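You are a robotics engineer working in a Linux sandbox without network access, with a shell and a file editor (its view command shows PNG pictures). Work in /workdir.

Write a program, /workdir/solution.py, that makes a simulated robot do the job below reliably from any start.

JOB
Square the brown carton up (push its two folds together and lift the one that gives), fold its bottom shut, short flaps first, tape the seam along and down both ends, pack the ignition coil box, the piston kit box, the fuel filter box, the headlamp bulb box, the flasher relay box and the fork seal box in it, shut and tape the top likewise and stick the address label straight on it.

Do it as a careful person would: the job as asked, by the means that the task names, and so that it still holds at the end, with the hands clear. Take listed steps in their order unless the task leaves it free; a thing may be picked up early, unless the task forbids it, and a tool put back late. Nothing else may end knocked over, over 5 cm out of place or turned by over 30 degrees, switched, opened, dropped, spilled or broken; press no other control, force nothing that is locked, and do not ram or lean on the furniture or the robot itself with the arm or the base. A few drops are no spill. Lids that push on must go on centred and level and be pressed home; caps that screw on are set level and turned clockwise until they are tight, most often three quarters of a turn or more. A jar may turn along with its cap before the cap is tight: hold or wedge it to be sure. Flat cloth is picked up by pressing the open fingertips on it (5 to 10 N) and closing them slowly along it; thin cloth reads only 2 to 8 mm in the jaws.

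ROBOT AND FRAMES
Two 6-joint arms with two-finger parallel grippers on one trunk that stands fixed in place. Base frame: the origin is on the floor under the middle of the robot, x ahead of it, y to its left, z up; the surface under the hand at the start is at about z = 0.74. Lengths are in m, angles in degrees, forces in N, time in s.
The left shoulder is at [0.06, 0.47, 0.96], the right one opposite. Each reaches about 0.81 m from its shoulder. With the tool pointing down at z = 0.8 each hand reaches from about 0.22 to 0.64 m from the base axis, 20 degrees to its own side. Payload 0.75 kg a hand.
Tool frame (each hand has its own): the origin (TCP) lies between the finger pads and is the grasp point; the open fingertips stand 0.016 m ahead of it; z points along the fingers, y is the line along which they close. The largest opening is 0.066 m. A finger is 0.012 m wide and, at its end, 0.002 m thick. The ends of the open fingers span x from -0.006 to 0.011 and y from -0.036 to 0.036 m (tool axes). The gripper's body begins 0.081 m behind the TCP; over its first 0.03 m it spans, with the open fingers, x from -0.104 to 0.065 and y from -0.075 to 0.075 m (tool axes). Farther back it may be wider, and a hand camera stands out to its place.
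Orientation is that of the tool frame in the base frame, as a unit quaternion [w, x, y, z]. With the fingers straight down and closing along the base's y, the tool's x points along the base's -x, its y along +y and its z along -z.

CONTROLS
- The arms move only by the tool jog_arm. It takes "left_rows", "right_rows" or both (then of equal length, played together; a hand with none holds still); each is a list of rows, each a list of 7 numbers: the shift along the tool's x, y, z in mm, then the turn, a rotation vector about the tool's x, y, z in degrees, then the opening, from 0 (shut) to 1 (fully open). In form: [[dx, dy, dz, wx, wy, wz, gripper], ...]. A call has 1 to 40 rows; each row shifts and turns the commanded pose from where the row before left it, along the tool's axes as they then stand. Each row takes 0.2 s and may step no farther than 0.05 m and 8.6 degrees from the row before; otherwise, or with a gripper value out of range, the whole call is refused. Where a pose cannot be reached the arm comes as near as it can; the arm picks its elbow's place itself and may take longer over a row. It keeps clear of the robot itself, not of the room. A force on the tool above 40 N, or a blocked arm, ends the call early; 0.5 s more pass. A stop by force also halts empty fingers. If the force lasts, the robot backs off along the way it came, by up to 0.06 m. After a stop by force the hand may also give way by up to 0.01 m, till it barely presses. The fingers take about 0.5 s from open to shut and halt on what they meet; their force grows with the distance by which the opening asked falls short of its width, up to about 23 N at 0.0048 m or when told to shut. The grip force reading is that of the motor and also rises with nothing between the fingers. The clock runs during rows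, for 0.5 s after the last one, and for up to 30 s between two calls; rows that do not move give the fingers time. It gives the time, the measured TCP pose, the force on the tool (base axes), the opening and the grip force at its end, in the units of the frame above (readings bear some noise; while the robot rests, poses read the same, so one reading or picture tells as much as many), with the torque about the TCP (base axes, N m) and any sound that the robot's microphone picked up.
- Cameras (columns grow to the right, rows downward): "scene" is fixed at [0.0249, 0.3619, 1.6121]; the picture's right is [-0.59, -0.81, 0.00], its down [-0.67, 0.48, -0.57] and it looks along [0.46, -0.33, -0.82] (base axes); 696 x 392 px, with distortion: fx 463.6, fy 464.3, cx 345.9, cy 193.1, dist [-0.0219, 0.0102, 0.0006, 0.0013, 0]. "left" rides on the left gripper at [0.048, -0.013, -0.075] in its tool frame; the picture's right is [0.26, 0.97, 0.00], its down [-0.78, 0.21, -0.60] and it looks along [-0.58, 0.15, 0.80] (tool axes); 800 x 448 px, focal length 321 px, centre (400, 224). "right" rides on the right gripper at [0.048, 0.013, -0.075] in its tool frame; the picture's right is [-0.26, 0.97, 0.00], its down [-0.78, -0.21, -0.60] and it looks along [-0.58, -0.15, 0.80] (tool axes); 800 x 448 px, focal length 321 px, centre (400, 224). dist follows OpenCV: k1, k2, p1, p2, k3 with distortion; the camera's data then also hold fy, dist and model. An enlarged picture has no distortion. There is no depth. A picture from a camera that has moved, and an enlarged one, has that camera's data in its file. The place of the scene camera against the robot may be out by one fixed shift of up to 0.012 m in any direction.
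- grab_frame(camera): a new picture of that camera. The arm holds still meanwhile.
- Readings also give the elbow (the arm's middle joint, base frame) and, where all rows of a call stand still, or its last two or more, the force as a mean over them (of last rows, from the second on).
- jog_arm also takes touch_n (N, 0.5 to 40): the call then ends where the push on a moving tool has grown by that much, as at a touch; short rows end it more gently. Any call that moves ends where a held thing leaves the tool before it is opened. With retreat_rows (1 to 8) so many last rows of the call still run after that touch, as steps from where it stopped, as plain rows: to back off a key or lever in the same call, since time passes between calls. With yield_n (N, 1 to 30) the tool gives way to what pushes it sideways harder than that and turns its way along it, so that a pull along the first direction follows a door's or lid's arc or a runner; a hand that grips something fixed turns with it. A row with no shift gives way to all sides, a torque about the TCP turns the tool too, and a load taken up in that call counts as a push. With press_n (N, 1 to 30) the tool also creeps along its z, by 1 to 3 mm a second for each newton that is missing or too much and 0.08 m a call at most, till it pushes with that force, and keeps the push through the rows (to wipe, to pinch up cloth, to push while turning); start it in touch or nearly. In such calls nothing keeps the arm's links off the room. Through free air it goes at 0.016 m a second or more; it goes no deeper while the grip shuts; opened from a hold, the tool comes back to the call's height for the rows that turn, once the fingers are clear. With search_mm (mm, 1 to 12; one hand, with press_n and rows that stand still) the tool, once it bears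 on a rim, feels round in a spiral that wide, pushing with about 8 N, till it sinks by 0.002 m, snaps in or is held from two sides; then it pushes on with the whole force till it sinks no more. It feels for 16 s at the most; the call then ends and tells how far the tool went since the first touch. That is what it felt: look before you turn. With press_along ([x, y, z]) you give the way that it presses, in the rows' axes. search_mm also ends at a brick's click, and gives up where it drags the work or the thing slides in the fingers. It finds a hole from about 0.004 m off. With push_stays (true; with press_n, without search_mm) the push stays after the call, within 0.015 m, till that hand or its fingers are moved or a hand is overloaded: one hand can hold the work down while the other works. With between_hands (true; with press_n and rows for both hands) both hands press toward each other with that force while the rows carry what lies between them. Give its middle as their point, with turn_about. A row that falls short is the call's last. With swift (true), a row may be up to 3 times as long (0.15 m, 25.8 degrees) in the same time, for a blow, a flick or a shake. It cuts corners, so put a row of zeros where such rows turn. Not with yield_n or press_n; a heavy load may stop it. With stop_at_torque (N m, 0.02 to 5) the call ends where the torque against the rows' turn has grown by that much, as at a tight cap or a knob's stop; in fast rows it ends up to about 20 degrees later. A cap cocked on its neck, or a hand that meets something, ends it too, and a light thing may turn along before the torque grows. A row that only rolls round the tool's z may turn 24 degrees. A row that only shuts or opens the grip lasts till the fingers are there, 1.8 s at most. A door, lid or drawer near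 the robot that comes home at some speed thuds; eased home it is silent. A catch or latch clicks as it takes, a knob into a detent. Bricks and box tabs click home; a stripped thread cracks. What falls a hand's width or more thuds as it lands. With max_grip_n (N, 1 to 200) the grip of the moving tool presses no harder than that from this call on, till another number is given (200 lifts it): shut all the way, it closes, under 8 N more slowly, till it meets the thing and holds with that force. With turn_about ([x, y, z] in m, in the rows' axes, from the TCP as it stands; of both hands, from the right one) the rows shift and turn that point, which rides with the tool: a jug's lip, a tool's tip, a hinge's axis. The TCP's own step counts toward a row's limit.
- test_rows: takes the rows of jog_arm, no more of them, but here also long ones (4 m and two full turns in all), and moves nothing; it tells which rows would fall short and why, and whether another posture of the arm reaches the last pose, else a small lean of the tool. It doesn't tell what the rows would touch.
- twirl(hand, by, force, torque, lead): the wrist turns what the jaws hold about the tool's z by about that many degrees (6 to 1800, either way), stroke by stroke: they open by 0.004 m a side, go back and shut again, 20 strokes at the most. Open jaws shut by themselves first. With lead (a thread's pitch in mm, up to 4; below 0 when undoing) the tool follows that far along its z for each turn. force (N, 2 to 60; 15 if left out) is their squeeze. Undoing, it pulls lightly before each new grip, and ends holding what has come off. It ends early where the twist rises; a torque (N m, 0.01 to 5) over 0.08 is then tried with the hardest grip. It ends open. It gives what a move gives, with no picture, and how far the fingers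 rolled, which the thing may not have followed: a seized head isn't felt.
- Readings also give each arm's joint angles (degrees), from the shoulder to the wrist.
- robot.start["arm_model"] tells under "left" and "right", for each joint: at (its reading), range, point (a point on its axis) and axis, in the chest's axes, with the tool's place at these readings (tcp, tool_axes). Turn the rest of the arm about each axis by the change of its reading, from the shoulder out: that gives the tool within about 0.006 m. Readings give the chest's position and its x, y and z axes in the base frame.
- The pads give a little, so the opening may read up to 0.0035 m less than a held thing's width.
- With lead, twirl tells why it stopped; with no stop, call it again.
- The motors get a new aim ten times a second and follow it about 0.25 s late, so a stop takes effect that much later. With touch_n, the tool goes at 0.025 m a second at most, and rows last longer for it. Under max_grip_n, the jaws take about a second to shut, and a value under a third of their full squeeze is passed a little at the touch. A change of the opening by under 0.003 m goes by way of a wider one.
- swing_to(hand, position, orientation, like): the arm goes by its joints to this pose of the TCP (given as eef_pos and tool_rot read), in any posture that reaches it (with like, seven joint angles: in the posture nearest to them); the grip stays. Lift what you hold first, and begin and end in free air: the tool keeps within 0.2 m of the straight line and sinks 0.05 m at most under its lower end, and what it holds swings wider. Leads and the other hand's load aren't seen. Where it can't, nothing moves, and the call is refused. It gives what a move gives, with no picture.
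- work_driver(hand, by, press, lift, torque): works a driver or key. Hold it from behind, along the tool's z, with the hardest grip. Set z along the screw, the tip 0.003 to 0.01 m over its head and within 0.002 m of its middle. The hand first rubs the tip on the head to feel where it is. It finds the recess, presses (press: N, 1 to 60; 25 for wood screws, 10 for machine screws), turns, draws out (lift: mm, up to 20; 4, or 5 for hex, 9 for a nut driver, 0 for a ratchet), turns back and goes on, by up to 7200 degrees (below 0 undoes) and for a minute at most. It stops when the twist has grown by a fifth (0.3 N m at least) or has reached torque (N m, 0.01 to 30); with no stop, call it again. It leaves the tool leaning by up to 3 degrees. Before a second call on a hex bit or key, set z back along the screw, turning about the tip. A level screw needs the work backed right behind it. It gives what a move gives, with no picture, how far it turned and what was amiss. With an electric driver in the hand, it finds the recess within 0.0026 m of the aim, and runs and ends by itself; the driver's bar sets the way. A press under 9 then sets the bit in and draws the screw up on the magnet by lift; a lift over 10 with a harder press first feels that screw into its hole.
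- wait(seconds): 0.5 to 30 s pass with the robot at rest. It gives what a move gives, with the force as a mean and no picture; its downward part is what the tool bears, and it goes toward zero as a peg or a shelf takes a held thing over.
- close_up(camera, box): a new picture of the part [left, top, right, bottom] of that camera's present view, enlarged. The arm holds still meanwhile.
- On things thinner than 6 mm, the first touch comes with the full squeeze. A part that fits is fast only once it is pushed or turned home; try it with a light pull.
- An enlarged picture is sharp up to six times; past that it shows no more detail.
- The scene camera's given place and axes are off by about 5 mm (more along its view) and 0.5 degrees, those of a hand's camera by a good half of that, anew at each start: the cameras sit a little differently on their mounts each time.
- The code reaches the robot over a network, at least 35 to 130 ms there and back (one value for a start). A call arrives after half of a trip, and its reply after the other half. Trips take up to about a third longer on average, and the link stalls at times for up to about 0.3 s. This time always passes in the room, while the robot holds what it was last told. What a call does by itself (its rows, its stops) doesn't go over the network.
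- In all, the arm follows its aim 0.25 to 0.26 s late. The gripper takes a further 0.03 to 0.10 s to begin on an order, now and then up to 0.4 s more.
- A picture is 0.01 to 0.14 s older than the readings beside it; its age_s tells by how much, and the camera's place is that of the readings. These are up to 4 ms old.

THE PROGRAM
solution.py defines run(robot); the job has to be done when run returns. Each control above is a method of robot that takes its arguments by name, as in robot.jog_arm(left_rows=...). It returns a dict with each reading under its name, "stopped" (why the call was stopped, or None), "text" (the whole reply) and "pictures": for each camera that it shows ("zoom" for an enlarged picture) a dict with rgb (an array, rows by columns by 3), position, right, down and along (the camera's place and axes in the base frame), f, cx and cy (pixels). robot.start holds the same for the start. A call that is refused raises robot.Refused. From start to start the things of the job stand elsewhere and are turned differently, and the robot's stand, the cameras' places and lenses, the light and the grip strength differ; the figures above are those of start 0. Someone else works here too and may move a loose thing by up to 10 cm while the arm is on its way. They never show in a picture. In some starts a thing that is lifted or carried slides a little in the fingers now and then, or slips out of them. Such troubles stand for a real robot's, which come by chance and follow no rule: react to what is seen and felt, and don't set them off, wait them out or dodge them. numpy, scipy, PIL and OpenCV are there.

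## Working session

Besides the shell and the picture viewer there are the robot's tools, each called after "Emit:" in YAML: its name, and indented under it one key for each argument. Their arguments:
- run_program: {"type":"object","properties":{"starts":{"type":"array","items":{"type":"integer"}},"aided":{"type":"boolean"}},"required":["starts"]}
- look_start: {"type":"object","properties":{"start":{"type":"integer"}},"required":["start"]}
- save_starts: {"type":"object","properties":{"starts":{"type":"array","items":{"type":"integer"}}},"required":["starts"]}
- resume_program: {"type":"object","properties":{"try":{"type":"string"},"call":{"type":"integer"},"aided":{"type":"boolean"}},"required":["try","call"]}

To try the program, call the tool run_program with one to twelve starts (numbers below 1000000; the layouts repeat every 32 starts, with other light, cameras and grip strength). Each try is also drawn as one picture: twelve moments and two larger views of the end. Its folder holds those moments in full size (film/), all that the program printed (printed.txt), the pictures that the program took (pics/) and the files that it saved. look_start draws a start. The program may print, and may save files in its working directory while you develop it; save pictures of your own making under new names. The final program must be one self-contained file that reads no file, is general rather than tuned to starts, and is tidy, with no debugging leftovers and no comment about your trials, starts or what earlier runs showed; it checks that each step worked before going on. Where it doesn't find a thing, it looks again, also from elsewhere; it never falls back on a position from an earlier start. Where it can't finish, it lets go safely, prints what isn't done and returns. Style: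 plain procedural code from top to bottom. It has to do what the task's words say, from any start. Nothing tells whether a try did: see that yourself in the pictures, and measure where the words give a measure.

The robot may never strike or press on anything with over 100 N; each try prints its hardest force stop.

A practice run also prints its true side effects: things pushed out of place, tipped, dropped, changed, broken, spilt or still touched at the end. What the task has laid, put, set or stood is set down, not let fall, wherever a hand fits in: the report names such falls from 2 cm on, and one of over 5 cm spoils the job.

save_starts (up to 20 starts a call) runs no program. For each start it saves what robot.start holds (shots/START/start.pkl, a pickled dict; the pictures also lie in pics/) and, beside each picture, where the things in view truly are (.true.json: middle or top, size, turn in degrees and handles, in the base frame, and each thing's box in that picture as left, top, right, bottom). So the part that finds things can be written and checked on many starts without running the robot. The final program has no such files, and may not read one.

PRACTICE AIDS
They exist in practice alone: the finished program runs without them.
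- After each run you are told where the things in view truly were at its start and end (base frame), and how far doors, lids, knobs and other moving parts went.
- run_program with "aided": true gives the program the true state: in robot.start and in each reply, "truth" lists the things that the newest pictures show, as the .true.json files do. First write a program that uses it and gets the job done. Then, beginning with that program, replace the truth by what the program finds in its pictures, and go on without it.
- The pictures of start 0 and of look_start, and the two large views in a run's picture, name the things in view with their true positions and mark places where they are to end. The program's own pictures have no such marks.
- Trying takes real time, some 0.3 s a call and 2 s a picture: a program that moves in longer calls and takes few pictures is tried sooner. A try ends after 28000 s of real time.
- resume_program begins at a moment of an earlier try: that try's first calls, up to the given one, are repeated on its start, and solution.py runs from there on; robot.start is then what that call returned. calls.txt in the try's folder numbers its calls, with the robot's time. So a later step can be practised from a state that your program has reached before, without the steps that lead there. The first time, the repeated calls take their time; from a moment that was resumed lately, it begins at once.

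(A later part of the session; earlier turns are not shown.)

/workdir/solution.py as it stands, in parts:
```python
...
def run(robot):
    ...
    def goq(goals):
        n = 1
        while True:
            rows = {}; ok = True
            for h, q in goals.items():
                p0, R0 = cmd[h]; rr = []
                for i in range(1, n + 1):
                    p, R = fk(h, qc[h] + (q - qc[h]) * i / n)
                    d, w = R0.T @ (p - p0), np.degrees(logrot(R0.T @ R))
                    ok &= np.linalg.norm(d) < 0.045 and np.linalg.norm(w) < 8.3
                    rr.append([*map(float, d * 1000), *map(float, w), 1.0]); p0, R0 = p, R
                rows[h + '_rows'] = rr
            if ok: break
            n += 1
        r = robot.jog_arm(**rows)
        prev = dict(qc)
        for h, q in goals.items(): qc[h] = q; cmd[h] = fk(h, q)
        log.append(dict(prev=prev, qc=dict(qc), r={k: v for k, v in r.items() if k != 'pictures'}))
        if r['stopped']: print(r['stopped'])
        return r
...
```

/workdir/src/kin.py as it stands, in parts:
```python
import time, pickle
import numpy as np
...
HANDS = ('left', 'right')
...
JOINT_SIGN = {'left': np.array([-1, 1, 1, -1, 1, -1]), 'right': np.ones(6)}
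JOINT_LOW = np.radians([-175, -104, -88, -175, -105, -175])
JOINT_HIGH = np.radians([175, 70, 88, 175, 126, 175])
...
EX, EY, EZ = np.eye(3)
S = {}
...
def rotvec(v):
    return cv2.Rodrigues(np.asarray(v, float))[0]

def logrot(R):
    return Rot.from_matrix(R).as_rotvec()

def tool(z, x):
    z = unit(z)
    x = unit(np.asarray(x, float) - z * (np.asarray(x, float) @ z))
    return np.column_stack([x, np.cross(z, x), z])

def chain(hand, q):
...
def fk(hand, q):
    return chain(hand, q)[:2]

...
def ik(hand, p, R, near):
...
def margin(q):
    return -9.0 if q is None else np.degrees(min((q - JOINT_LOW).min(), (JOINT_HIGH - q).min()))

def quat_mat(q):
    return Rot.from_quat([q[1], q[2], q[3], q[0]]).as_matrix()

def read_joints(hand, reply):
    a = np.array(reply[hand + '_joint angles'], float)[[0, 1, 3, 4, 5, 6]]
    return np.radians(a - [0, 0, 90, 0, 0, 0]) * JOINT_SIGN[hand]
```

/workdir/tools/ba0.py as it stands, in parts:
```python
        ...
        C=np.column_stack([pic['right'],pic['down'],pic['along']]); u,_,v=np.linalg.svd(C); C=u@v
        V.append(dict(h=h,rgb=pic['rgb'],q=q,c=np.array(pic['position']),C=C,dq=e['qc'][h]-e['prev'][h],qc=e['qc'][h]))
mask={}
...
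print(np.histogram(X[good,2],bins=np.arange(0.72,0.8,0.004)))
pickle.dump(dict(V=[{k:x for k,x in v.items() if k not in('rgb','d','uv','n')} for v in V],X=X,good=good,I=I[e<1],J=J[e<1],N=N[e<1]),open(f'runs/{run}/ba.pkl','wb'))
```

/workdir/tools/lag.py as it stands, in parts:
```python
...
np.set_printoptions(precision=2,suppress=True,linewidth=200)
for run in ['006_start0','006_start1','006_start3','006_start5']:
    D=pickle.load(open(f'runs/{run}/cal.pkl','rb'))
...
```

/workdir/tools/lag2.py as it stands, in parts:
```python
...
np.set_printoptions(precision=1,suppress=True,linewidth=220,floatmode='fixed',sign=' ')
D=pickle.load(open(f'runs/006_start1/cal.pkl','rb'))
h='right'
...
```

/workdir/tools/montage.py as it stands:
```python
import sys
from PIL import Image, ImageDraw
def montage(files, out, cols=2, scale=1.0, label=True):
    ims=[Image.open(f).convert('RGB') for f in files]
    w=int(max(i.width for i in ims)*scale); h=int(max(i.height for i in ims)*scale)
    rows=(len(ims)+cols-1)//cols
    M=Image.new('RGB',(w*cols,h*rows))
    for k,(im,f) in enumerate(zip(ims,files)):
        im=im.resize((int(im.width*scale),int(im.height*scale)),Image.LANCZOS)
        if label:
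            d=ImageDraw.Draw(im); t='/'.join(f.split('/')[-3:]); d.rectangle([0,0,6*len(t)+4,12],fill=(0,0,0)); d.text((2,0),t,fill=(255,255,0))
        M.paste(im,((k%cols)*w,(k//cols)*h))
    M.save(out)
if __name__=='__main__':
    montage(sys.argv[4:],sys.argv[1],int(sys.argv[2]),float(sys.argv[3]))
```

```bash
cd /workdir; for s in 1 3 5; do python3 tools/ba0.py 006_start$s | grep median; done; cat > tools/fit0.py <<'E'
import sys; sys.path.insert(0,'src')
from kin import *
from scipy.optimize import least_squares
np.set_printoptions(precision=2,suppress=True,linewidth=200)
runs=['006_start0','006_start1','006_start3','006_start5']
def grav(h,q):
    p,R,pts,ax=chain(h,q)
    ms=[(0.8,(pts[1]+pts[2])/2+0.3*(pts[2]-pts[1])*0.6,1),(0.75,(pts[2]+pts[3])/2,2),(0.75,pts[3]+R[:,2]*0.1-R[:,0]*0.012,5)]
    t=np.zeros(6)
    for m,c,last in ms:
        for j in range(last+1): t[j]+=ax[j]@np.cross(c-pts[j],[0,0,-9.81*m])
    return t
for run in runs:
    B=pickle.load(open(f'runs/{run}/ba.pkl','rb')); V=[v for v in B['V'] if v['cnt']>=45]
    for v in V:
        p,R=fk(v['h'],v['q']); v['mp']=R.T@(v['c']-p); v['mR']=R.T@v['C']; v['g']=grav(v['h'],v['q'])
    if run==runs[0]:
        for h in HANDS: print(h,np.mean([v['mp'] for v in V if v['h']==h],0)*1e3,np.mean([v['mR'] for v in V if v['h']==h],0).T.round(4).tolist())
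    for name,use in [('off',[1,0,0,0]),('off+g',[1,1,0,0]),('off+g+sg',[1,1,1,0]),('off+g+sg+dir',[1,1,1,1])]:
        def res(x,full=False):
            out=[]; G=rotvec(x[:3])
            for v in V:
                o=7+30*HANDS.index(v['h']); y=x[o:o+30]
                q=v['q']+y[:6]+use[1]*y[12:18]*v['g']+use[2]*y[18:24]*np.tanh(v['g']/0.05)+use[3]*y[24:30]*np.sign(v['dq'])
                p,R=fk(v['h'],q); c=p+R@(v['mp']+y[6:9]); C=R@rotvec(y[9:12])@v['mR']
                ct=(1+x[6])*G@(v['ct']-[.4,0,.9])+[.4,0,.9]+x[3:6]
                out.append(np.r_[(c-ct)*1e3,np.degrees(logrot(C@(G@v['Ct']).T))*5])
            out=np.array(out)
            if full: return out
            pr=np.r_[np.full(7,1),np.tile(np.r_[np.full(6,1/0.05),np.full(3,1/0.003),np.full(3,1/0.006),np.full(18,1/0.05)],2)]
            return np.r_[out.ravel(),x*pr]
        s=least_squares(res,np.zeros(67),loss='soft_l1',max_nfev=15); o=res(s.x,True)
        print(run,name,'pos rms',o[:,:3].std(0),'rot',o[:,3:].std(0)/5)
        if name!='off+g':
          for k in (0,1):
            y=s.x[7+30*k:37+30*k]; print('    off',np.degrees(y[:6]),'cam',y[6:9]*1e3,np.degrees(y[9:12]), *(['g',np.degrees(y[12:18]),'sg',np.degrees(y[18:24])] if use[1] else []),*(['dir',np.degrees(y[24:])] if use[3] else []))
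E
python3 tools/fit0.py
```

```text
median err 0.24212850567311406 inl 0.8319938176197836
median err 0.23711225266760527 inl 0.8284707540521494
median err 0.2527626477730588 inl 0.8156074362300043
left [ 47.91 -13.15 -74.4 ] [[0.2561, 0.9666, 0.0005], [-0.7748, 0.2056, -0.5978], [-0.5779, 0.1527, 0.8017]]
right [ 47.76  13.19 -75.19] [[-0.2564, 0.9666, 0.0005], [-0.7751, -0.2054, -0.5975], [-0.5774, -0.1536, 0.8019]]
006_start0 off pos rms [0.83 0.84 0.92] rot [0.09 0.15 0.13]
    off [ 0.79 -0.74  0.79 -1.81 -1.32 -2.49] cam [ 3.83  0.05 -1.52] [ 0.23  0.33 -0.03]
    off [-1.49 -0.45  0.18  4.81 -1.11 -3.25] cam [ 3.   -2.22  1.04] [-0.06  0.21 -0.01]
006_start0 off+g pos rms [0.86 0.85 0.83] rot [0.08 0.15 0.13]
006_start0 off+g+sg pos rms [0.85 0.84 0.81] rot [0.08 0.15 0.13]
    off [ 0.76 -0.73  0.55 -1.82 -1.34 -2.73] cam [ 3.9   0.32 -1.55] [0.23 0.36 0.16] g [ 0.    0.02 -0.08 -0.38 -0.05 -0.06] sg [ 0.   -0.13  0.55  0.11  0.01 -0.1 ]
    off [-1.49 -0.33 -0.06  4.84 -1.11 -3.66] cam [ 2.77 -1.82  1.11] [-0.01  0.22  0.36] g [-0.    0.02  0.11  0.31  0.03  0.05] sg [ 0.   -0.33 -0.06 -0.07 -0.04 -0.03]
006_start0 off+g+sg+dir pos rms [0.64 0.77 0.7 ] rot [0.09 0.15 0.1 ]
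    off [ 0.77 -0.82  1.   -1.79 -1.37 -2.19] cam [ 3.68  0.38 -2.18] [ 0.16  0.37 -0.39] g [ 0.    0.   -0.31 -0.27  0.21 -0.04] sg [-0.   -0.09  1.    0.    0.01 -0.14] dir [ 0.04 -0.02 -0.17 -0.09 -0.12  0.  ]
    off [-1.36 -0.32 -0.12  4.75 -1.08 -2.54] cam [ 2.97 -2.71  1.25] [-0.01  0.22 -0.53] g [-0.    0.02  0.12  0.03  0.2   0.01] sg [-0.   -0.32 -0.12 -0.02 -0.14  0.  ] dir [-0.01 -0.03 -0.05 -0.08 -0.07 -0.03]
006_start1 off pos rms [1.25 4.42 4.1 ] rot [0.11 0.42 0.44]
    off [-0.87 -0.02  0.01  1.39 -0.86 -4.06] cam [-1.25 -0.21  0.63] [-0.33  0.02 -1.3 ]
    off [ 0.15 -0.13  0.18 -1.67  0.46 -0.65] cam [0.84 0.49 0.09] [ 0.03 -0.01  0.01]
006_start1 off+g pos rms [1.23 4.46 4.05] rot [0.1  0.41 0.44]
006_start1 off+g+sg pos rms [1.23 4.46 4.05] rot [0.1  0.41 0.44]
    off [-0.92  0.17 -0.22  1.39 -0.86 -5.65] cam [-0.87  0.86  0.72] [-0.32  0.05  0.28] g [-0.   -0.02  0.12 -0.21 -0.45 -0.14] sg [ 0.   -0.01 -0.22  0.02 -0.01  0.07]
    off [ 0.12 -0.12  0.09 -1.68  0.48 -0.65] cam [0.77 0.52 0.08] [ 0.06 -0.07 -0.01] g [ 0.    0.01  0.02  0.25  0.19 -0.07] sg [-0.   -0.12  0.09  0.03 -0.03  0.  ]
006_start1 off+g+sg+dir pos rms [1.24 4.45 4.07] rot [0.09 0.41 0.44]
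    off [-0.87  0.06 -0.12  1.37 -0.89 -2.83] cam [-1.31 -1.24  0.78] [-0.35  0.03 -2.38] g [ 0.   -0.01  0.04 -0.09 -0.17 -0.  ] sg [ 0.   -0.01 -0.12  0.02 -0.05  0.06] dir [-0.01 -0.02 -0.03 -0.02 -0.02 -0.03]
    off [ 0.11 -0.11  0.03 -1.64  0.5  -0.45] cam [ 0.76  0.27 -0.  ] [ 0.04 -0.07 -0.19] g [-0.    0.01  0.05  0.05  0.1  -0.  ] sg [-0.   -0.11  0.03  0.06 -0.01  0.01] dir [ 0.01 -0.01 -0.01 -0.05 -0.02 -0.  ]
006_start3 off pos rms [1.36 0.91 1.98] rot [0.22 0.42 0.24]
    off [ 0.01 -0.04 -0.04  0.06 -0.22  0.68] cam [ 2.19 -1.76  0.28] [0.15 0.29 0.03]
    off [-1.09 -0.14 -0.25  2.64 -0.02  0.52] cam [-1.49  2.47  0.71] [ 0.15  0.38 -0.02]
006_start3 off+g pos rms [1.44 1.   2.  ] rot [0.23 0.45 0.28]
006_start3 off+g+sg pos rms [1.51 1.05 2.02] rot [0.24 0.45 0.28]
    off [ 0.01 -0.12  0.01  0.15 -0.17  0.31] cam [ 2.54 -1.98 -0.04] [0.17 0.11 0.28] g [ 0.    0.02  0.04 -0.06 -0.02 -0.01] sg [-0.   -0.07  0.01  0.06 -0.13 -0.19]
    off [-0.94 -0.08  0.01  2.02  0.14  0.49] cam [-1.57  3.59  1.02] [-0.22  0.18  0.41] g [ 0.    0.01 -0.09  0.07 -0.02 -0.  ] sg [-0.   -0.08  0.01  0.04 -0.   -0.08]
006_start3 off+g+sg+dir pos rms [1.11 0.71 1.78] rot [0.18 0.33 0.14]
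    off [ 0.04 -0.24  0.48  0.04 -0.43  0.66] cam [ 2.81 -0.79 -0.25] [0.09 0.46 0.02] g [ 0.    0.02 -0.27 -0.63  0.92 -0.46] sg [ 0.    0.1   0.48  0.05 -0.13 -0.27] dir [-0.02 -0.13 -0.29 -0.19 -0.32 -0.11]
    off [-1.1  -0.04  0.04  2.88 -0.07  0.53] cam [-1.63  2.22  1.02] [ 0.2   0.22 -0.02] g [-0.    0.01 -0.1  -0.06  0.77  0.65] sg [-0.   -0.04  0.04  0.12 -0.14  0.03] dir [-0.06 -0.04 -0.11 -0.27 -0.16 -0.16]
006_start5 off pos rms [0.77 0.96 1.74] rot [0.05 0.19 0.12]
    off [ 0.47 -0.73  0.25 -1.63 -0.5   2.86] cam [-0.07 -1.61 -2.35] [-0.06  0.05 -0.06]
    off [-0.16 -0.29 -0.38  0.04  1.12 -1.37] cam [ 3.51  4.06 -1.96] [ 0.36  0.31 -0.04]
006_start5 off+g pos rms [0.77 0.97 1.72] rot [0.05 0.18 0.12]
006_start5 off+g+sg pos rms [0.77 0.97 1.73] rot [0.06 0.18 0.12]
    off [ 0.46 -0.7   0.14 -1.74 -0.51  2.33] cam [ 0.24 -0.99 -2.32] [-0.14  0.08  0.59] g [ 0.   -0.01 -0.04 -0.2  -0.07 -0.  ] sg [-0.    0.03  0.14 -0.08  0.06 -0.04]
    off [-0.19 -0.21 -0.29  0.03  1.19 -1.32] cam [ 3.47  4.11 -2.13] [ 0.39  0.32 -0.09] g [ 0.    0.01  0.07  0.28 -0.02 -0.04] sg [ 0.   -0.21 -0.29 -0.06 -0.05 -0.04]
006_start5 off+g+sg+dir pos rms [0.86 1.01 1.82] rot [0.21 0.36 0.2 ]
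    off [ 0.22 -0.29  0.2  -0.92 -0.39  1.  ] cam [ 0.22 -0.64 -2.32] [0.34 0.05 0.94] g [-0.   -0.01 -0.02  0.15 -0.15  0.01] sg [-0.   -0.1   0.2   0.12 -0.22  0.18] dir [-0.02 -0.02 -0.07 -0.09 -0.   -0.18]
    off [-0.06 -0.09 -0.02  0.01  0.69 -0.62] cam [ 3.87  3.37 -1.18] [ 0.24  0.28 -0.58] g [ 0.   -0.   -0.03  0.05  0.09 -0.01] sg [ 0.   -0.09 -0.02  0.02  0.26 -0.12] dir [-0.02 -0.01 -0.   -0.02  0.02  0.  ]
```

```bash
cd /workdir; cat > src/move.py <<'E'

JOINT_LAG = np.radians([0.15, 0.65, 0.55, 0.15, 0.25, 0.15])
MAX_OPENING = 0.066
TABLE = 0.74

def begin(robot):
    S['robot'] = robot
    S['offset'] = {h: np.zeros(6) for h in HANDS}
    S['grip'] = {h: 1.0 for h in HANDS}
    S['aim'], S['cmd'], S['lag'], S['q'] = {}, {}, {}, {}
    take_reply(robot.start)
    for h in HANDS:
        aim_here(h)

def take_reply(reply):
    S['reply'] = reply
    for h in HANDS:
        listed = read_joints(h, reply)
        solved = ik(h, np.array(reply[h + '_eef_pos']), quat_mat(reply[h + '_tool_rot']), listed)
        S['q'][h] = listed if solved is None or np.abs(solved - listed).max() > 0.004 else solved
    return reply

def aim_here(hand):
    S['aim'][hand] = S['q'][hand].copy()
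    S['cmd'][hand] = S['q'][hand].copy()
    S['lag'][hand] = np.zeros(6)

def pose(hand):
    return fk(hand, S['q'][hand] + S['offset'][hand])

def aimed(hand):
    return fk(hand, S['aim'][hand] + S['offset'][hand])

def between(a, b, t):
    return a[0] + (b[0] - a[0]) * t, a[1] @ rotvec(logrot(a[1].T @ b[1]) * t)

def joint_path(hand, poses):
    q = S['aim'][hand] + S['offset'][hand]
    path = []
    for p, R in poses:
        q = ik(hand, p, R, q)
        if margin(q) < -0.5:
            raise ValueError('%s hand cannot reach %s %s %s' % (hand, np.round(p, 3), np.round(R.T, 2).tolist(), q if q is None else np.degrees(q).round()))
        path.append(q - S['offset'][hand])
    return path

def play(paths, grips=None, **options):
    rows, states = {}, {}
    count = len(next(iter(paths.values())))
    commands = {}
    for h, path in paths.items():
        aim, lag, commands[h] = S['aim'][h], S['lag'][h], [S['cmd'][h]]
        states[h] = []
        for q in path:
            lag = np.clip(lag + (q - aim) * 3, -JOINT_LAG, JOINT_LAG)
            aim = q
            commands[h].append(np.clip(q + lag, JOINT_LOW, JOINT_HIGH))
            states[h].append((aim, lag))
    for k in range(count):
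        parts = 1
        for h in paths:
            (p0, R0), (p1, R1) = fk(h, commands[h][k]), fk(h, commands[h][k + 1])
            parts = max(parts, int(np.linalg.norm(p1 - p0) / 0.048) + 1, int(np.degrees(np.linalg.norm(logrot(R0.T @ R1))) / 8.4) + 1)
        for h in paths:
            a, b = fk(h, commands[h][k]), fk(h, commands[h][k + 1])
            if grips and h in grips:
                S['grip'][h] = grips[h][k]
            for i in range(parts):
                (p0, R0), (p1, R1) = between(a, b, i / parts), between(a, b, (i + 1) / parts)
                rows.setdefault(h, []).append([float(v) for v in (*R0.T @ (p1 - p0) * 1000, *np.degrees(logrot(R0.T @ R1)), S['grip'][h])])
    total = len(next(iter(rows.values())))
    size = int(np.ceil(total / np.ceil(total / 40)))
    for first in range(0, total, size):
        reply = take_reply(S['robot'].jog_arm(**{h + '_rows': r[first:first + size] for h, r in rows.items()}, **options))
        if reply['stopped']:
            note('stopped', reply['stopped'])
            for h in paths:
                aim_here(h)
            return False
    for h in paths:
        S['aim'][h], S['lag'][h] = states[h][-1]
        S['cmd'][h] = commands[h][-1]
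    return True

def move(left=None, right=None, speed=0.2, **options):
    goals = {h: g if isinstance(g, list) else [g] for h, g in zip(HANDS, (left, right)) if g is not None}
    poses, grips = {h: [] for h in goals}, {h: [] for h in goals}
    last = {h: aimed(h) for h in goals}
    grip = dict(S['grip'])
    for k in range(max(len(g) for g in goals.values())):
        step = {h: g[min(k, len(g) - 1)] for h, g in goals.items()}
        n = max(max(np.linalg.norm(w[0] - last[h][0]) / (0.2 * speed),
                    np.degrees(np.linalg.norm(logrot(last[h][1].T @ w[1]))) / min(7.5, 60 * speed)) for h, w in step.items())
        n = max(1, int(np.ceil(n - 1e-6)))
        for h, w in step.items():
            grip[h] = w[2] if len(w) > 2 else grip[h]
            poses[h] += [between(last[h], (np.array(w[0], float), w[1]), (i + 1) / n) for i in range(n)]
            grips[h] += [grip[h]] * n
            last[h] = (np.array(w[0], float), w[1])
    return play({h: joint_path(h, poses[h]) for h in goals}, grips, **options)

def swing(left=None, right=None):
    goals = {h: g for h, g in zip(HANDS, (left, right)) if g is not None}
    ends = {}
    for h, (p, R) in goals.items():
        options = [ik(h, np.array(p, float), R, np.array([0, 0, 0, a, b, c])) for a in (0.0,) for b in (1.2, -1.2) for c in (0.0,)]
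        ends[h] = max(options, key=lambda q: min(margin(q), 10) * 5 - (0 if q is None else np.degrees(np.abs(q - S['aim'][h]).max()) * 0.1)) - S['offset'][h]
    n = 1
    while True:
        paths = {h: [S['aim'][h] + (q - S['aim'][h]) * (i + 1) / n for i in range(n)] for h, q in ends.items()}
        steps = [(fk(h, a), fk(h, b)) for h, path in paths.items() for a, b in zip([S['aim'][h]] + path, path)]
        if all(np.linalg.norm(a[0] - b[0]) < 0.042 and np.linalg.norm(logrot(a[1].T @ b[1])) < 0.135 for a, b in steps):
            return play(paths)
        n += 1

def grip(left=None, right=None, rows=3, **options):
    goals = {h: g for h, g in zip(HANDS, (left, right)) if g is not None}
    return play({h: [S['aim'][h]] * rows for h in goals}, {h: [g] * rows for h, g in goals.items()}, **options)

def settle(*hands, tolerance=0.0015, tries=3):
    for _ in range(tries):
        off = [h for h in hands if np.linalg.norm(pose(h)[0] - aimed(h)[0]) > tolerance]
        if not off:
            return
        rows = {}
        for h in off:
            error = S['aim'][h] - S['q'][h]
            held = S['cmd'][h] - S['q'][h]
            push = np.where(held * error > 0, np.maximum(np.abs(held), 0.6 * JOINT_LAG), 0.75 * JOINT_LAG) * np.sign(error)
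            cmd = np.where(np.abs(error) > 0.001, S['aim'][h] + push, S['cmd'][h])
            (p0, R0), (p1, R1) = fk(h, S['cmd'][h]), fk(h, cmd)
            rows[h + '_rows'] = [[float(v) for v in (*R0.T @ (p1 - p0) * 1000, *np.degrees(logrot(R0.T @ R1)), S['grip'][h])]]
            S['cmd'][h], S['lag'][h] = cmd, np.clip(cmd - S['aim'][h], -JOINT_LAG, JOINT_LAG)
        take_reply(S['robot'].jog_arm(**rows))
E
cat > src/dev.py <<'E'

np.set_printoptions(precision=3, suppress=True, linewidth=200)
LOG = []
def note(*a):
    print('%.0f' % S['reply']['t'], *a)
def truth():
    return {t['name'].replace('brown carton ', ''): t for t in S['reply'].get('truth', [])}
def state(tag='', hands=HANDS):
    r = S['reply']; out = []
    for h in hands:
        p, R = pose(h); pa, Ra = aimed(h)
        out.append('%s p%s e%s F%s w%.4f' % (h[0], p, np.round((p - pa) * 1e3, 1), r[h + '_force'], r[h + '_grip_width']))
    note(tag, ' '.join(out))
def carton_state():
    T = truth(); c = T.get('brown carton')
    ang = {''.join(w[0] for w in n.split()): t['now'] for n, t in T.items() if 'now' in t and ('flap' in n or 'wall' in n)}
    note('   carton', c and (c['centre'], c['yaw'], c['tilt']), ang)
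def snap(cam='scene', at=None, half=0.2, tag=''):
    robot = S['robot']
    if at is None:
        r = robot.grab_frame(camera=cam); pic = r['pictures'][cam]
    else:
        pic = robot.start['pictures'].get('scene') if cam == 'scene' else None
        if pic is None:
            pic = S.get('scenepic') if cam == 'scene' and 'scenepic' in S else robot.grab_frame(camera=cam)['pictures'][cam]
            if cam == 'scene': S['scenepic'] = pic
        d = np.array(at) - pic['position']; z = d @ pic['along']
        u, v = pic['cx'] + pic['f'] * (d @ pic['right']) / z, pic['cy'] + pic['f'] * (d @ pic['down']) / z
        w = half * pic['f'] / z; H, W = pic['rgb'].shape[:2]
        r = robot.close_up(camera=cam, box=[int(max(0, u - w * 1.5)), int(max(0, v - w * 0.85)), int(min(W, u + w * 1.5)), int(min(H, v + w * 0.85))]); pic = r['pictures']['zoom']
    if 'truth' in r: S['reply'] = dict(S['reply'], truth=r['truth'])
    S['nsnap'] = S.get('nsnap', 0) + 1
    cv2.imwrite('s%02d_%s.jpg' % (S['nsnap'], tag), pic['rgb'][:, :, ::-1])
    return pic
def save_state(name='state.pkl'):
    pickle.dump({k: v for k, v in S.items() if k not in ('robot', 'reply', 'scenepic')}, open(name, 'wb'))
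def begin0(robot):
    begin(robot)
    S['offset'] = {'left': np.radians([0.79, -0.74, 0.79, -1.81, -1.32, -2.49]), 'right': np.radians([-1.49, -0.45, 0.18, 4.81, -1.11, -3.25])}
DOWN = tool([0, 0, -1], [-1, 0, 0])
def A(*v): return np.array(v, float)
E
cat > tools/mk.sh <<'E'
#!/bin/bash
cd /workdir; cat src/kin.py src/move.py src/dev.py "$@" > solution.py; python3 -c "import ast;ast.parse(open('solution.py').read())"
E
cat > tools/show.sh <<'E'
#!/bin/bash
# show.sh run cols scale [glob]
cd /workdir; d=$(ls -d runs/$1* | tail -1); python3 tools/montage.py view/a.png ${2:-3} ${3:-0.7} $(ls $d/${4:-s*.jpg})
E
chmod +x tools/*.sh; mkdir -p exp; cat > exp/e1.py <<'E'

def tip_pose(tip, R, side=0, width=MAX_OPENING):
    return tip - R @ [0.0025, side * width / 2, 0.016], R
def run(robot):
    begin0(robot)
    c = A(0.494, 0.052, 0.74); yaw = np.radians(-93.2); u = A(np.cos(yaw), np.sin(yaw), 0); v = np.cross(EZ, u)
    lf = c - u * 0.112; hinge = c + u * 0.11; rf = c + u * 0.263
    th = np.radians(22)
    RL = tool(u * np.sin(th) - EZ * np.cos(th), -u)
    RR = tool(-u * np.sin(th) - EZ * np.cos(th), -v)
    side = int(np.sign(RR[:, 1] @ u))
    L = lambda d, z: tip_pose(lf + u * d + EZ * z, RL)
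    Rr = lambda p: tip_pose(p, RR, side)
    move(left=L(-0.012, 0.1), right=Rr(rf + u * 0.01 + EZ * 0.1)); state('above')
    move(left=L(-0.012, 0.02), right=Rr(rf + u * 0.01 + EZ * 0.02)); state('near')
    settle('left', 'right'); state('settled')
    snap(at=hinge, half=0.25); snap('left'); snap('right')
    move(left=L(-0.012, -0.015), speed=0.02, touch_n=3); state('touch l'); print(S['reply']['text'][-400:])
    grip(left=1); state('zero rows')
    p, R = pose('left'); move(left=(p + EZ * 0.02, R)); state('up20'); print(np.degrees(S['cmd']['left'] - S['q']['left']))
    move(right=Rr(rf + u * 0.01 - EZ * 0.015), speed=0.02, touch_n=3); state('touch r')
    p, R = pose('right'); print('tip', p + R @ [0.0025, side * 0.033, 0.016]); move(right=(p + EZ * 0.02, R)); state('up20'); print(np.degrees(S['cmd']['right'] - S['q']['right']))
    move(left=L(-0.012, 0.003), right=Rr(rf + u * 0.01 + EZ * 0.002), speed=0.05); state('low')
    move(left=L(-0.005, 0.003), right=Rr(rf - u * 0.006 + EZ * 0.002), speed=0.02); state('push'); snap(at=hinge, half=0.25); carton_state()
    for a0, a1 in ((0, 10), (10, 30), (30, 60), (60, 90)):
        move(right=[Rr(hinge + 0.143 * (u * np.cos(a) + EZ * np.sin(a)) + u * 0.004 * np.sin(a)) for a in np.radians(np.linspace(a0, a1, 5)[1:])], speed=0.05)
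        state('arc %d' % a1); snap(at=hinge, half=0.25); carton_state()
    p, R = pose('right'); move(right=[(p + u * 0.03, R), (p + u * 0.06 + EZ * 0.06, R)], speed=0.05); state('release'); snap(at=hinge, half=0.25); carton_state()
    take_reply(robot.wait(seconds=5)); carton_state()
E
tools/mk.sh exp/e1.py
```

```text
(no output)
```

Emit:
run_program:
  starts: [0]
  aided: true

```text
start 0: the program ran to its end; ended at 35 s after 27 calls; force stops 2, the hardest at 44 N; side effects: post tray is still touched; picture: runs/007_start0/film.png
truly, at the start (base frame, m): brown carton middle [0.494, 0.052, 0.742], turned -93.0 degrees; ignition coil box middle [0.557, 0.345, 0.764], turned -90.0 degrees; brown carton inside top [0.45, 0.055, 0.818], turned -93.0 degrees; piston kit box middle [0.37, 0.365, 0.765], turned -88.0 degrees; fuel filter box middle [0.462, 0.358, 0.762], turned -95.0 degrees; headlamp bulb box middle [0.458, 0.248, 0.763], turned -89.0 degrees; flasher relay box middle [0.552, 0.235, 0.763], turned -96.0 degrees; fork seal box middle [0.366, 0.259, 0.756], turned -94.0 degrees; address label middle [0.454, -0.464, 0.815], turned -107.0 degrees; brown carton back bottom flap middle [0.396, -0.092, 0.751], turned to 0.0 degrees (shut 90.0, open 0.0); order tray middle [0.46, 0.303, 0.746], turned -92.0 degrees; brown carton front bottom flap middle [0.405, 0.057, 0.742], turned to 0.0 degrees (shut 90.0, open 0.0); brown carton left bottom flap middle [0.411, 0.092, 0.748], turned to 0.0 degrees (shut 90.0, open 0.0); new pad pin middle [0.537, 0.508, 0.766], turned 35.0 degrees; brown carton back wall middle [0.485, -0.098, 0.751], turned to 178.0 degrees (shut 90.0, open 0.0); brown carton left wall middle [0.496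, 0.087, 0.748], turned to 2.0 degrees (shut 90.0, open 0.0)
truly, at the end (base frame, m): brown carton middle [0.494, 0.052, 0.742], turned -93.0 degrees; ignition coil box middle [0.564, 0.34, 0.764], turned -89.0 degrees; brown carton inside top [0.45, 0.055, 0.818], turned -93.0 degrees; piston kit box middle [0.378, 0.358, 0.765], turned -87.0 degrees; headlamp bulb box middle [0.467, 0.242, 0.763], turned -89.0 degrees; flasher relay box middle [0.562, 0.23, 0.763], turned -96.0 degrees; fork seal box middle [0.375, 0.252, 0.756], turned -94.0 degrees; address label middle [0.454, -0.464, 0.815], turned -107.0 degrees; brown carton left wall middle [0.496, 0.087, 0.748], turned to 2.0 degrees (shut 90.0, open 0.0); brown carton left top flap middle [0.581, 0.082, 0.748], turned to 0.0 degrees (shut 90.0, open 0.0); brown carton left bottom flap middle [0.411, 0.092, 0.748], turned to 0.0 degrees (shut 90.0, open 0.0); order tray middle [0.468, 0.297, 0.746], turned -92.0 degrees; brown carton front top flap middle [0.583, 0.047, 0.742], turned to 0.0 degrees (shut 90.0, open 0.0); brown carton front bottom flap middle [0.405, 0.057, 0.742], turned to 0.0 degrees (shut 90.0, open 0.0); brown carton back wall middle [0.485, -0.098, 0.751], turned to 178.0 degrees (shut 90.0, open 0.0); brown carton back bottom flap middle [0.396, -0.092, 0.751], turned to 0.0 degrees (shut 90.0, open 0.0)
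truly, parts that move: brown carton back bottom flap turns from 90 (shut) to 0 (open) degrees: 0 at the start, 0 to 0 on the way, 0 at the end; brown carton front bottom flap turns from 90 (shut) to 0 (open) degrees: 0 at the start, 0 to 0 on the way, 0 at the end; brown carton left bottom flap turns from 90 (shut) to 0 (open) degrees: 0 at the start, 0 to 0 on the way, 0 at the end; brown carton back wall turns from 90 (shut) to 0 (open) degrees: 178 at the start, 178 to 178 on the way, 178 at the end; brown carton left wall turns from 90 (shut) to 0 (open) degrees: 2 at the start, 2 to 2 on the way, 2 at the end; brown carton left top flap turns from 90 (shut) to 0 (open) degrees: 0 at the start, 0 to 0 on the way, 0 at the end; brown carton back top flap turns from 90 (shut) to 0 (open) degrees: 0 at the start, 0 to 0 on the way, 0 at the end; brown carton front top flap turns from 90 (shut) to 0 (open) degrees: 0 at the start, 0 to 0 on the way, 0 at the end
0.182  0.819] e[10.  14.5 31.9] F[-1.1, -0.2, 0.9] w0.0612
[-0.089 -1.184 -0.053 -0.392 -0.102  0.332]
13 stopped stopped in row 1 (right hand): the force on the tool changed by as much as was asked; the commanded pose now lies on the row's line, as far along as the tool got
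13 touch r l p[0.495 0.183 0.782] e[-1.5  1.5 -3.9] F[2.6, -1.4, 0.5] w0.0661 r p[ 0.494 -0.18   0.822] e[0. 0. 0.] F[-0.7, -1.6, 0.8] w0.0658
tip [ 0.492 -0.203  0.793]
14 up20 l p[0.495 0.183 0.782] e[-1.6  1.6 -3.9] F[1.6, -1.7, 0.1] w0.0661 r p[ 0.491 -0.181  0.836] e[-2.5 -1.  -5.8] F[-0.3, -0.1, -2.4] w0.0658
[-0.042 -1.229 -0.572  0.124 -0.1    0.032]
16 low l p[0.501 0.178 0.764] e[-0.2 -1.2  5.3] F[-10.0, 5.1, 21.9] w0.0649 r p[ 0.488 -0.173  0.802] e[ 5.7 22.9 33. ] F[-2.6, 4.0, 31.6] w0.0622
18 push l p[0.505 0.176 0.764] e[4.6 3.1 5.2] F[-9.0, 6.7, 20.4] w0.0649 r p[ 0.49  -0.165  0.796] e[ 6.7 15.3 26.4] F[-3.6, 1.9, 25.0] w0.0632
18    carton ([0.494, 0.052, 0.742], -93.0, 0) {'bw': 178.0, 'lw': 2.0, 'btf': 0.0, 'ltf': 0.0, 'lbf': 0.0, 'bbf': 0.0}
19 arc 10 l p[0.506 0.175 0.764] e[4.9 2.8 5.3] F[-8.8, 5.6, 21.4] w0.0649 r p[ 0.488 -0.172  0.798] e[3.8 2.8 6.4] F[2.3, 0.4, -2.2] w0.0661
19    carton ([0.494, 0.052, 0.742], -93.0, 0) {'lw': 2.0, 'bw': 178.0, 'ltf': 0.0, 'lbf': 0.0, 'btf': 0.0, 'bbf': 0.0}
22 arc 30 l p[0.506 0.175 0.764] e[5.  2.7 5.2] F[-6.9, 5.2, 18.4] w0.0649 r p[ 0.482 -0.161  0.832] e[-2.5 -1.5 -6.6] F[-0.9, -0.2, -1.9] w0.0661
22    carton ([0.494, 0.052, 0.742], -93.0, 0) {'lw': 2.0, 'bw': 178.0, 'ltf': 0.0, 'lbf': 0.0, 'bbf': 0.0, 'btf': 0.0}
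24 arc 60 l p[0.506 0.175 0.764] e[5.5 2.7 5.4] F[-6.9, 5.1, 18.8] w0.0649 r p[ 0.486 -0.109  0.886] e[-1.5 -0.8 -5.4] F[-4.6, -3.5, -0.5] w0.0661
24    carton ([0.494, 0.052, 0.742], -93.0, 0) {'lw': 2.0, 'ltf': 0.0, 'lbf': 0.0, 'bw': 178.0, 'ftf': 0.0, 'fbf': 0.0}
26 arc 90 l p[0.506 0.175 0.764] e[5.7 2.5 5.4] F[-5.6, 5.5, 18.3] w0.0649 r p[ 0.489 -0.039  0.904] e[-2.  -1.4 -6.1] F[-6.4, -4.7, -1.9] w0.0661
26    carton ([0.494, 0.052, 0.742], -93.0, 0) {'lw': 2.0, 'ltf': 0.0, 'lbf': 0.0, 'ftf': 0.0, 'fbf': 0.0, 'bw': 178.0}
30 release l p[0.507 0.175 0.764] e[5.9 2.3 5.1] F[-5.0, 5.1, 19.1] w0.0649 r p[ 0.486 -0.101  0.952] e[ -0.5  -2.5 -11.6] F[0.2, 0.1, -2.9] w0.0661
30    carton ([0.494, 0.052, 0.742], -93.0, 0) {'lw': 2.0, 'ltf': 0.0, 'lbf': 0.0, 'ftf': 0.0, 'fbf': 0.0, 'bw': 178.0}
35    carton ([0.494, 0.052, 0.742], -93.0, 0) {'lw': 2.0, 'ltf': 0.0, 'lbf': 0.0, 'ftf': 0.0, 'fbf': 0.0, 'bw': 178.0}
```

```bash
cd /workdir; tools/show.sh 007 3 0.66
```

```text
(no output)
```

View /workdir/view/a.png

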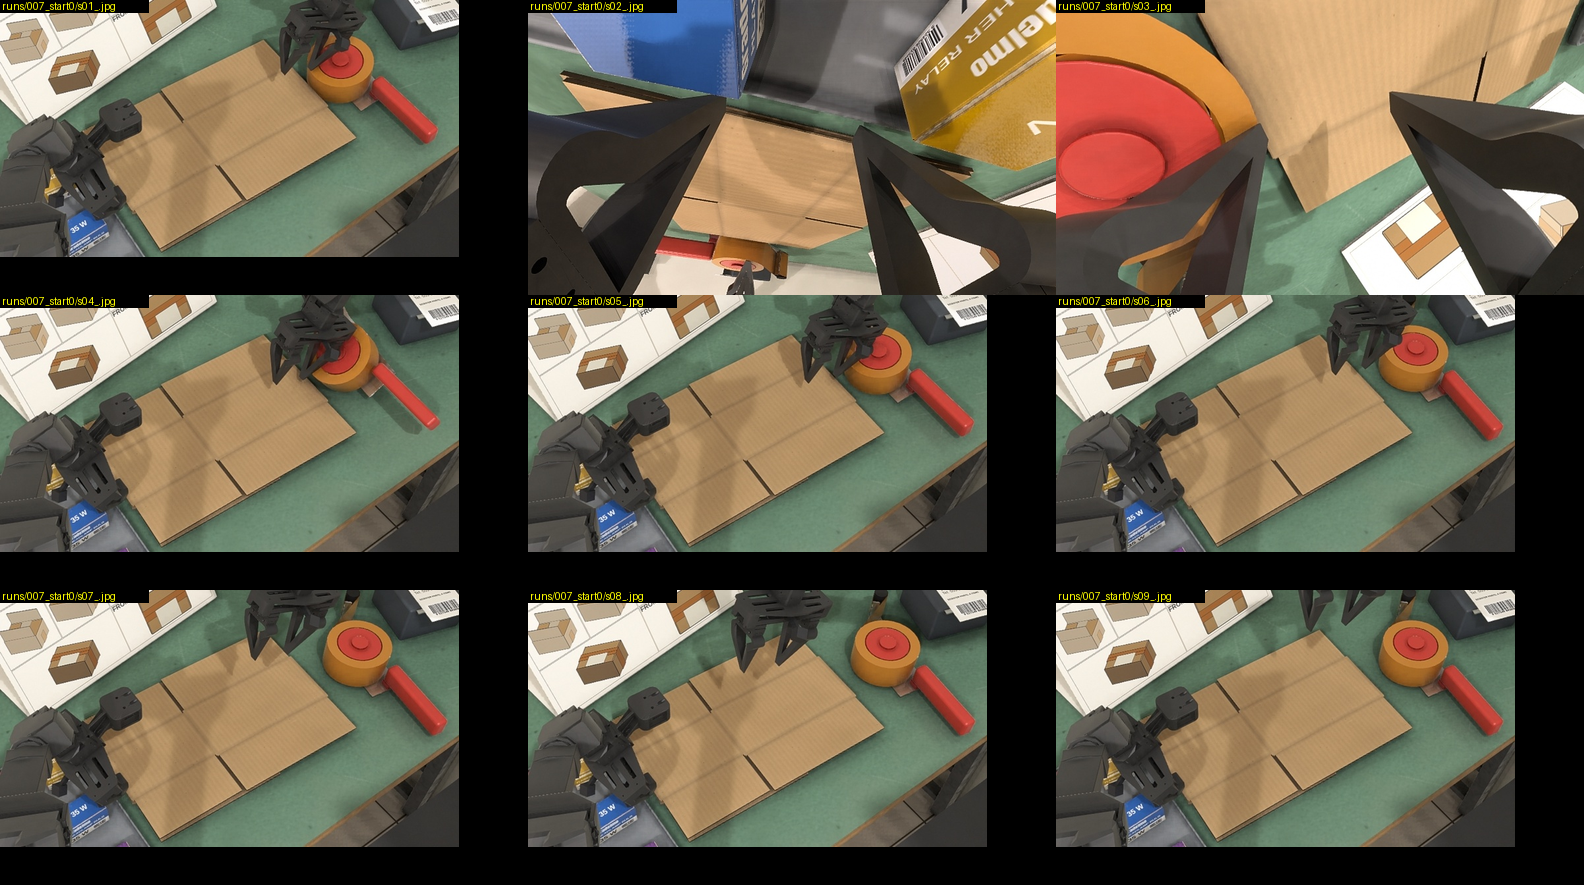

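```bash
cd /workdir; head -c 2600 runs/007_start0/printed.txt
```

```text
4 above l p[0.501 0.18  0.853] e[-0.2  0.9 -2.9] F[-3.9, 2.5, -0.8] w0.0661 r p[ 0.481 -0.197  0.864] e[-1.5 -0.5 -3.1] F[0.1, 0.2, 1.5] w0.0659
4 near l p[0.501 0.18  0.774] e[-0.1  0.4 -1.9] F[1.4, -1.1, 1.9] w0.0661 r p[ 0.491 -0.185  0.82 ] e[ 8.6 11.5 32.7] F[-3.9, -0.9, 30.9] w0.0634
8 settled l p[0.499 0.182 0.771] e[-1.7  2.6 -4.4] F[-1.1, 1.1, 0.1] w0.0661 r p[ 0.492 -0.181  0.819] e[ 9.5 14.8 31.5] F[-0.6, -0.6, 4.5] w0.0642
10 stopped stopped in row 1 (left hand): the force on the tool changed by as much as was asked; the commanded pose now lies on the row's line, as far along as the tool got
10 touch l l p[0.497 0.181 0.766] e[0. 0. 0.] F[0.9, -0.3, -0.7] w0.0661 r p[ 0.492 -0.182  0.819] e[ 9.7 14.5 31.5] F[-2.0, -1.0, 1.7] w0.0612
ght_elbow: [0.2564, -0.3668, 1.168]
left joints allow a turn about the tool's z of: [90.0, -260.0]
chest position: [-0.0001, -0.0, 0.9597]
chest axes: [[1.0, 0.0, 0.0], [0.0, 1.0, 0.0], [0.0, 0.0, 1.0]]
stops so far: 2, the hardest at 44 N
stopped in row 1 (left hand): the force on the tool changed by as much as was asked; the commanded pose now lies on the row's line, as far along as the tool got
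11 zero rows l p[0.497 0.181 0.766] e[-0.4  0.1 -0. ] F[-1.2, -0.4, -0.6] w0.0660 r p[ 0.493 -0.182  0.819] e[ 9.9 14.5 31.7] F[-2.0, -0.5, 1.0] w0.0612
12 up20 l p[0.494 0.183 0.781] e[-2.5  1.7 -5.2] F[0.9, -0.2, -2.9] w0.0661 r p[ 0.493 -0.182  0.819] e[10.  14.5 31.9] F[-1.1, -0.2, 0.9] w0.0612
[-0.089 -1.184 -0.053 -0.392 -0.102  0.332]
13 stopped stopped in row 1 (right hand): the force on the tool changed by as much as was asked; the commanded pose now lies on the row's line, as far along as the tool got
13 touch r l p[0.495 0.183 0.782] e[-1.5  1.5 -3.9] F[2.6, -1.4, 0.5] w0.0661 r p[ 0.494 -0.18   0.822] e[0. 0. 0.] F[-0.7, -1.6, 0.8] w0.0658
tip [ 0.492 -0.203  0.793]
14 up20 l p[0.495 0.183 0.782] e[-1.6  1.6 -3.9] F[1.6, -1.7, 0.1] w0.0661 r p[ 0.491 -0.181  0.836] e[-2.5 -1.  -5.8] F[-0.3, -0.1, -2.4] w0.0658
[-0.042 -1.229 -0.572  0.124 -0.1    0.032]
16 low l p[0.501 0.178 0.764] e[-0.2 -1.2  5.3] F[-10.0, 5.1, 21.9] w0.0649 r p[ 0.488 -0.173  0.802] e[ 5.7 22.9 33. ] F[-2.6, 4.0, 31.6] w0.0622
18 push l p[0.505 0.176 0.764] e[4.6 3.1 5.2] F[-9.0, 6.7, 20.4] w0.0649 r p[ 0.49  -0.165  0.796] e[ 6.7 15.3 26.4] F[-3.6, 1.9, 25.0] w0.0632
18    carton ([0.494, 0.052, 0.742], -93.0, 0) {'bw': 178.0, 'lw': 2.0, 'btf': 0.0, 'ltf': 0.0, 'lbf': 0.0, 'bbf': 0.0}
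19 arc 10 l p[0.506 0.175 0.764] e[4.9 2.8 5.3] F[-8.8, 5.6, 21.4] w0.0649 r p[ 0.488 -0.172  0.798] e[3.8 2.8 6.4] F[2.3, 0.4, -2.2] w0.0661
19    carton 
```

```bash
cd /workdir; python3 - <<'E'
s=open('src/move.py').read()
s=s.replace("""            note('stopped', reply['stopped'])
            for h in paths:
                aim_here(h)
            return False
""","""            note('stopped', reply['stopped'][:110])
            found = re.search(r'row (\\d+)', reply['stopped'])
            row = first + (int(found.group(1)) - 1 if found else 0)
            for h in paths:
                aim_after_stop(h, *lines[h][min(row, total - 1)])
            return False
""")
s=s.replace("    rows, states = {}, {}\n","    rows, states, lines = {}, {}, {}\n")
s=s.replace("""                rows.setdefault(h, []).append(""","""                lines.setdefault(h, []).append(((p0, R0), (p1, R1)))
                rows.setdefault(h, []).append(""")
s=s.replace("def pose(hand):","""def aim_after_stop(hand, a, b):
    p, R = fk(hand, S['q'][hand])
    way = b[0] - a[0]
    t = (p - a[0]) @ way / (way @ way) if way @ way > 1e-8 else 0.0
    cmd = ik(hand, a[0] + way * t, between(a, b, np.clip(t, 0, 1))[1], S['q'][hand])
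    aim_here(hand)
    if cmd is not None:
        S['cmd'][hand] = cmd
        S['lag'][hand] = np.clip(cmd - S['q'][hand], -JOINT_LAG, JOINT_LAG)

def resync(hand):
    q = S['aim'][hand] + S['lag'][hand]
    p, R = fk(hand, q)
    angles = np.insert(np.degrees(q * JOINT_SIGN[hand]) + [0, 0, 90, 0, 0, 0], 2, 0.0)
    take_reply(S['robot'].swing_to(hand=hand, position=p.tolist(), orientation=Rot.from_matrix(R).as_quat()[[3, 0, 1, 2]].tolist(), like=angles.tolist()))
    S['cmd'][hand] = q

def pose(hand):""")
open('src/move.py','w').write(s)
s=open('src/kin.py').read().replace('import time, pickle','import time, pickle, re')
open('src/kin.py','w').write(s)
s=open('src/dev.py').read().replace("""        pic = robot.start['pictures'].get('scene') if cam == 'scene' else None
""","""        pic = robot.start.get('pictures', {}).get('scene') if cam == 'scene' else None
""")
s+='''
def tip_pose(tip, R, side=0, width=MAX_OPENING):
    return tip - R @ [0.0025, side * width / 2, 0.016], R
def lagrep(h):
    print('      cmd-q', np.round(np.degrees(S['cmd'][h] - S['q'][h]), 2), 'lag', np.round(np.degrees(S['lag'][h]), 2))
'''
open('src/dev.py','w').write(s)
E
cat > exp/e2.py <<'E'

def frame():
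    c = truth()['brown carton']; yaw = np.radians(c['yaw']); u = A(np.cos(yaw), np.sin(yaw), 0)
    return A(*c['centre'][:2], 0.74), u, np.cross(EZ, u)
def run(robot):
    begin0(robot)
    c, u, v = frame()
    RL = tool([0.1, -0.3, -1], [-1, 0.3, 0]); RR = tool([0.1, 0.3, -1], [-1, -0.3, 0])
    RL = tool([0.35, 0, -1], [-1, 0, 0]); RR = RL
    pl, pr = c - u * 0.05, c + u * 0.2
    move(left=tip_pose(pl + EZ * 0.06, RL), right=tip_pose(pr + EZ * 0.06, RR)); state('above')
    for h in HANDS: lagrep(h); resync(h); lagrep(h)
    state('synced')
    for h, p in (('left', pl), ('right', pr)):
        move(**{h: tip_pose(p + EZ * 0.025, RL)}); lagrep(h)
        move(**{h: tip_pose(p - EZ * 0.01, RL)}, speed=0.02, touch_n=3); state('touch', [h]); lagrep(h)
    P = {h: pose(h) for h in HANDS}
    d = A(-0.125, 0.0, -0.003)
    move(**{h: (P[h][0] - EZ * 0.003, P[h][1]) for h in HANDS}, speed=0.02); state('pressed')
    move(**{h: (P[h][0] + d, P[h][1]) for h in HANDS}, speed=0.05); state('slid')
    move(**{h: (P[h][0] + d + EZ * 0.1, P[h][1]) for h in HANDS}); state('up')
    for h in HANDS: lagrep(h); resync(h); lagrep(h)
    snap(); carton_state()
    c, u, v = frame()
    lf = c - u * 0.112; hinge = c + u * 0.11; rf = c + u * 0.263
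    tl = lambda th: tool(u * np.sin(np.radians(th)) - EZ * np.cos(np.radians(th)), -u)
    tr = lambda th: tool(-u * np.sin(np.radians(th)) - EZ * np.cos(np.radians(th)), -v)
    side = int(np.sign(tr(20)[:, 1] @ u))
    L = lambda d, z, th=0: tip_pose(lf + u * d + EZ * z, tl(th))
    Rr = lambda p, th=20: tip_pose(p, tr(th), side)
    move(left=L(-0.014, 0.1), right=Rr(rf + u * 0.01 + EZ * 0.1)); state('above')
    move(left=L(-0.014, 0.02), right=Rr(rf + u * 0.01 + EZ * 0.02)); state('near')
    settle('left', 'right'); state('settled')
    move(left=L(-0.014, -0.015), speed=0.02, touch_n=3); state('touch l', ['left'])
    move(right=Rr(rf + u * 0.01 - EZ * 0.015), speed=0.02, touch_n=3); state('touch r', ['right'])
    p, R = pose('right'); print('tip', p + R @ [0.0025, side * 0.033, 0.016])
    move(left=L(-0.014, 0.002), right=Rr(rf + u * 0.01 + EZ * 0.002), speed=0.05); state('low')
    move(left=L(-0.003, 0.002), right=Rr(rf - u * 0.006 + EZ * 0.002), speed=0.02); state('push'); snap(at=hinge, half=0.25); carton_state()
    for a0, a1 in ((0, 10), (10, 30), (30, 60), (60, 90)):
        As = np.radians(np.linspace(a0, a1, 5)[1:]); shift = lambda a: 0.1 * (1 - np.cos(a))
        move(right=[Rr(hinge + u * shift(a) + 0.143 * (u * np.cos(a) + EZ * np.sin(a)) + u * 0.004 * np.sin(a), 20 + np.degrees(a) * 0.3) for a in As],
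             left=[L(-0.003 + shift(a), 0.002 + 0.02 * (a / 1.57) ** 2, max(0, np.degrees(a) - 25) * 0.75) for a in As], speed=0.05)
        state('arc %d' % a1); snap(at=hinge, half=0.25); carton_state()
    p, R = pose('right'); move(right=[(p + u * 0.03, R), (p + u * 0.06 + EZ * 0.06, R)], speed=0.05); state('release'); snap(at=hinge, half=0.25); carton_state()
    take_reply(robot.wait(seconds=5)); carton_state()
E
tools/mk.sh exp/e2.py
cat > tools/out.sh <<'E'
#!/bin/bash
cd /workdir; d=$(ls -d runs/$1* | tail -1); cat $d/printed.txt
E
chmod +x tools/out.sh
```

```text
(no output)
```

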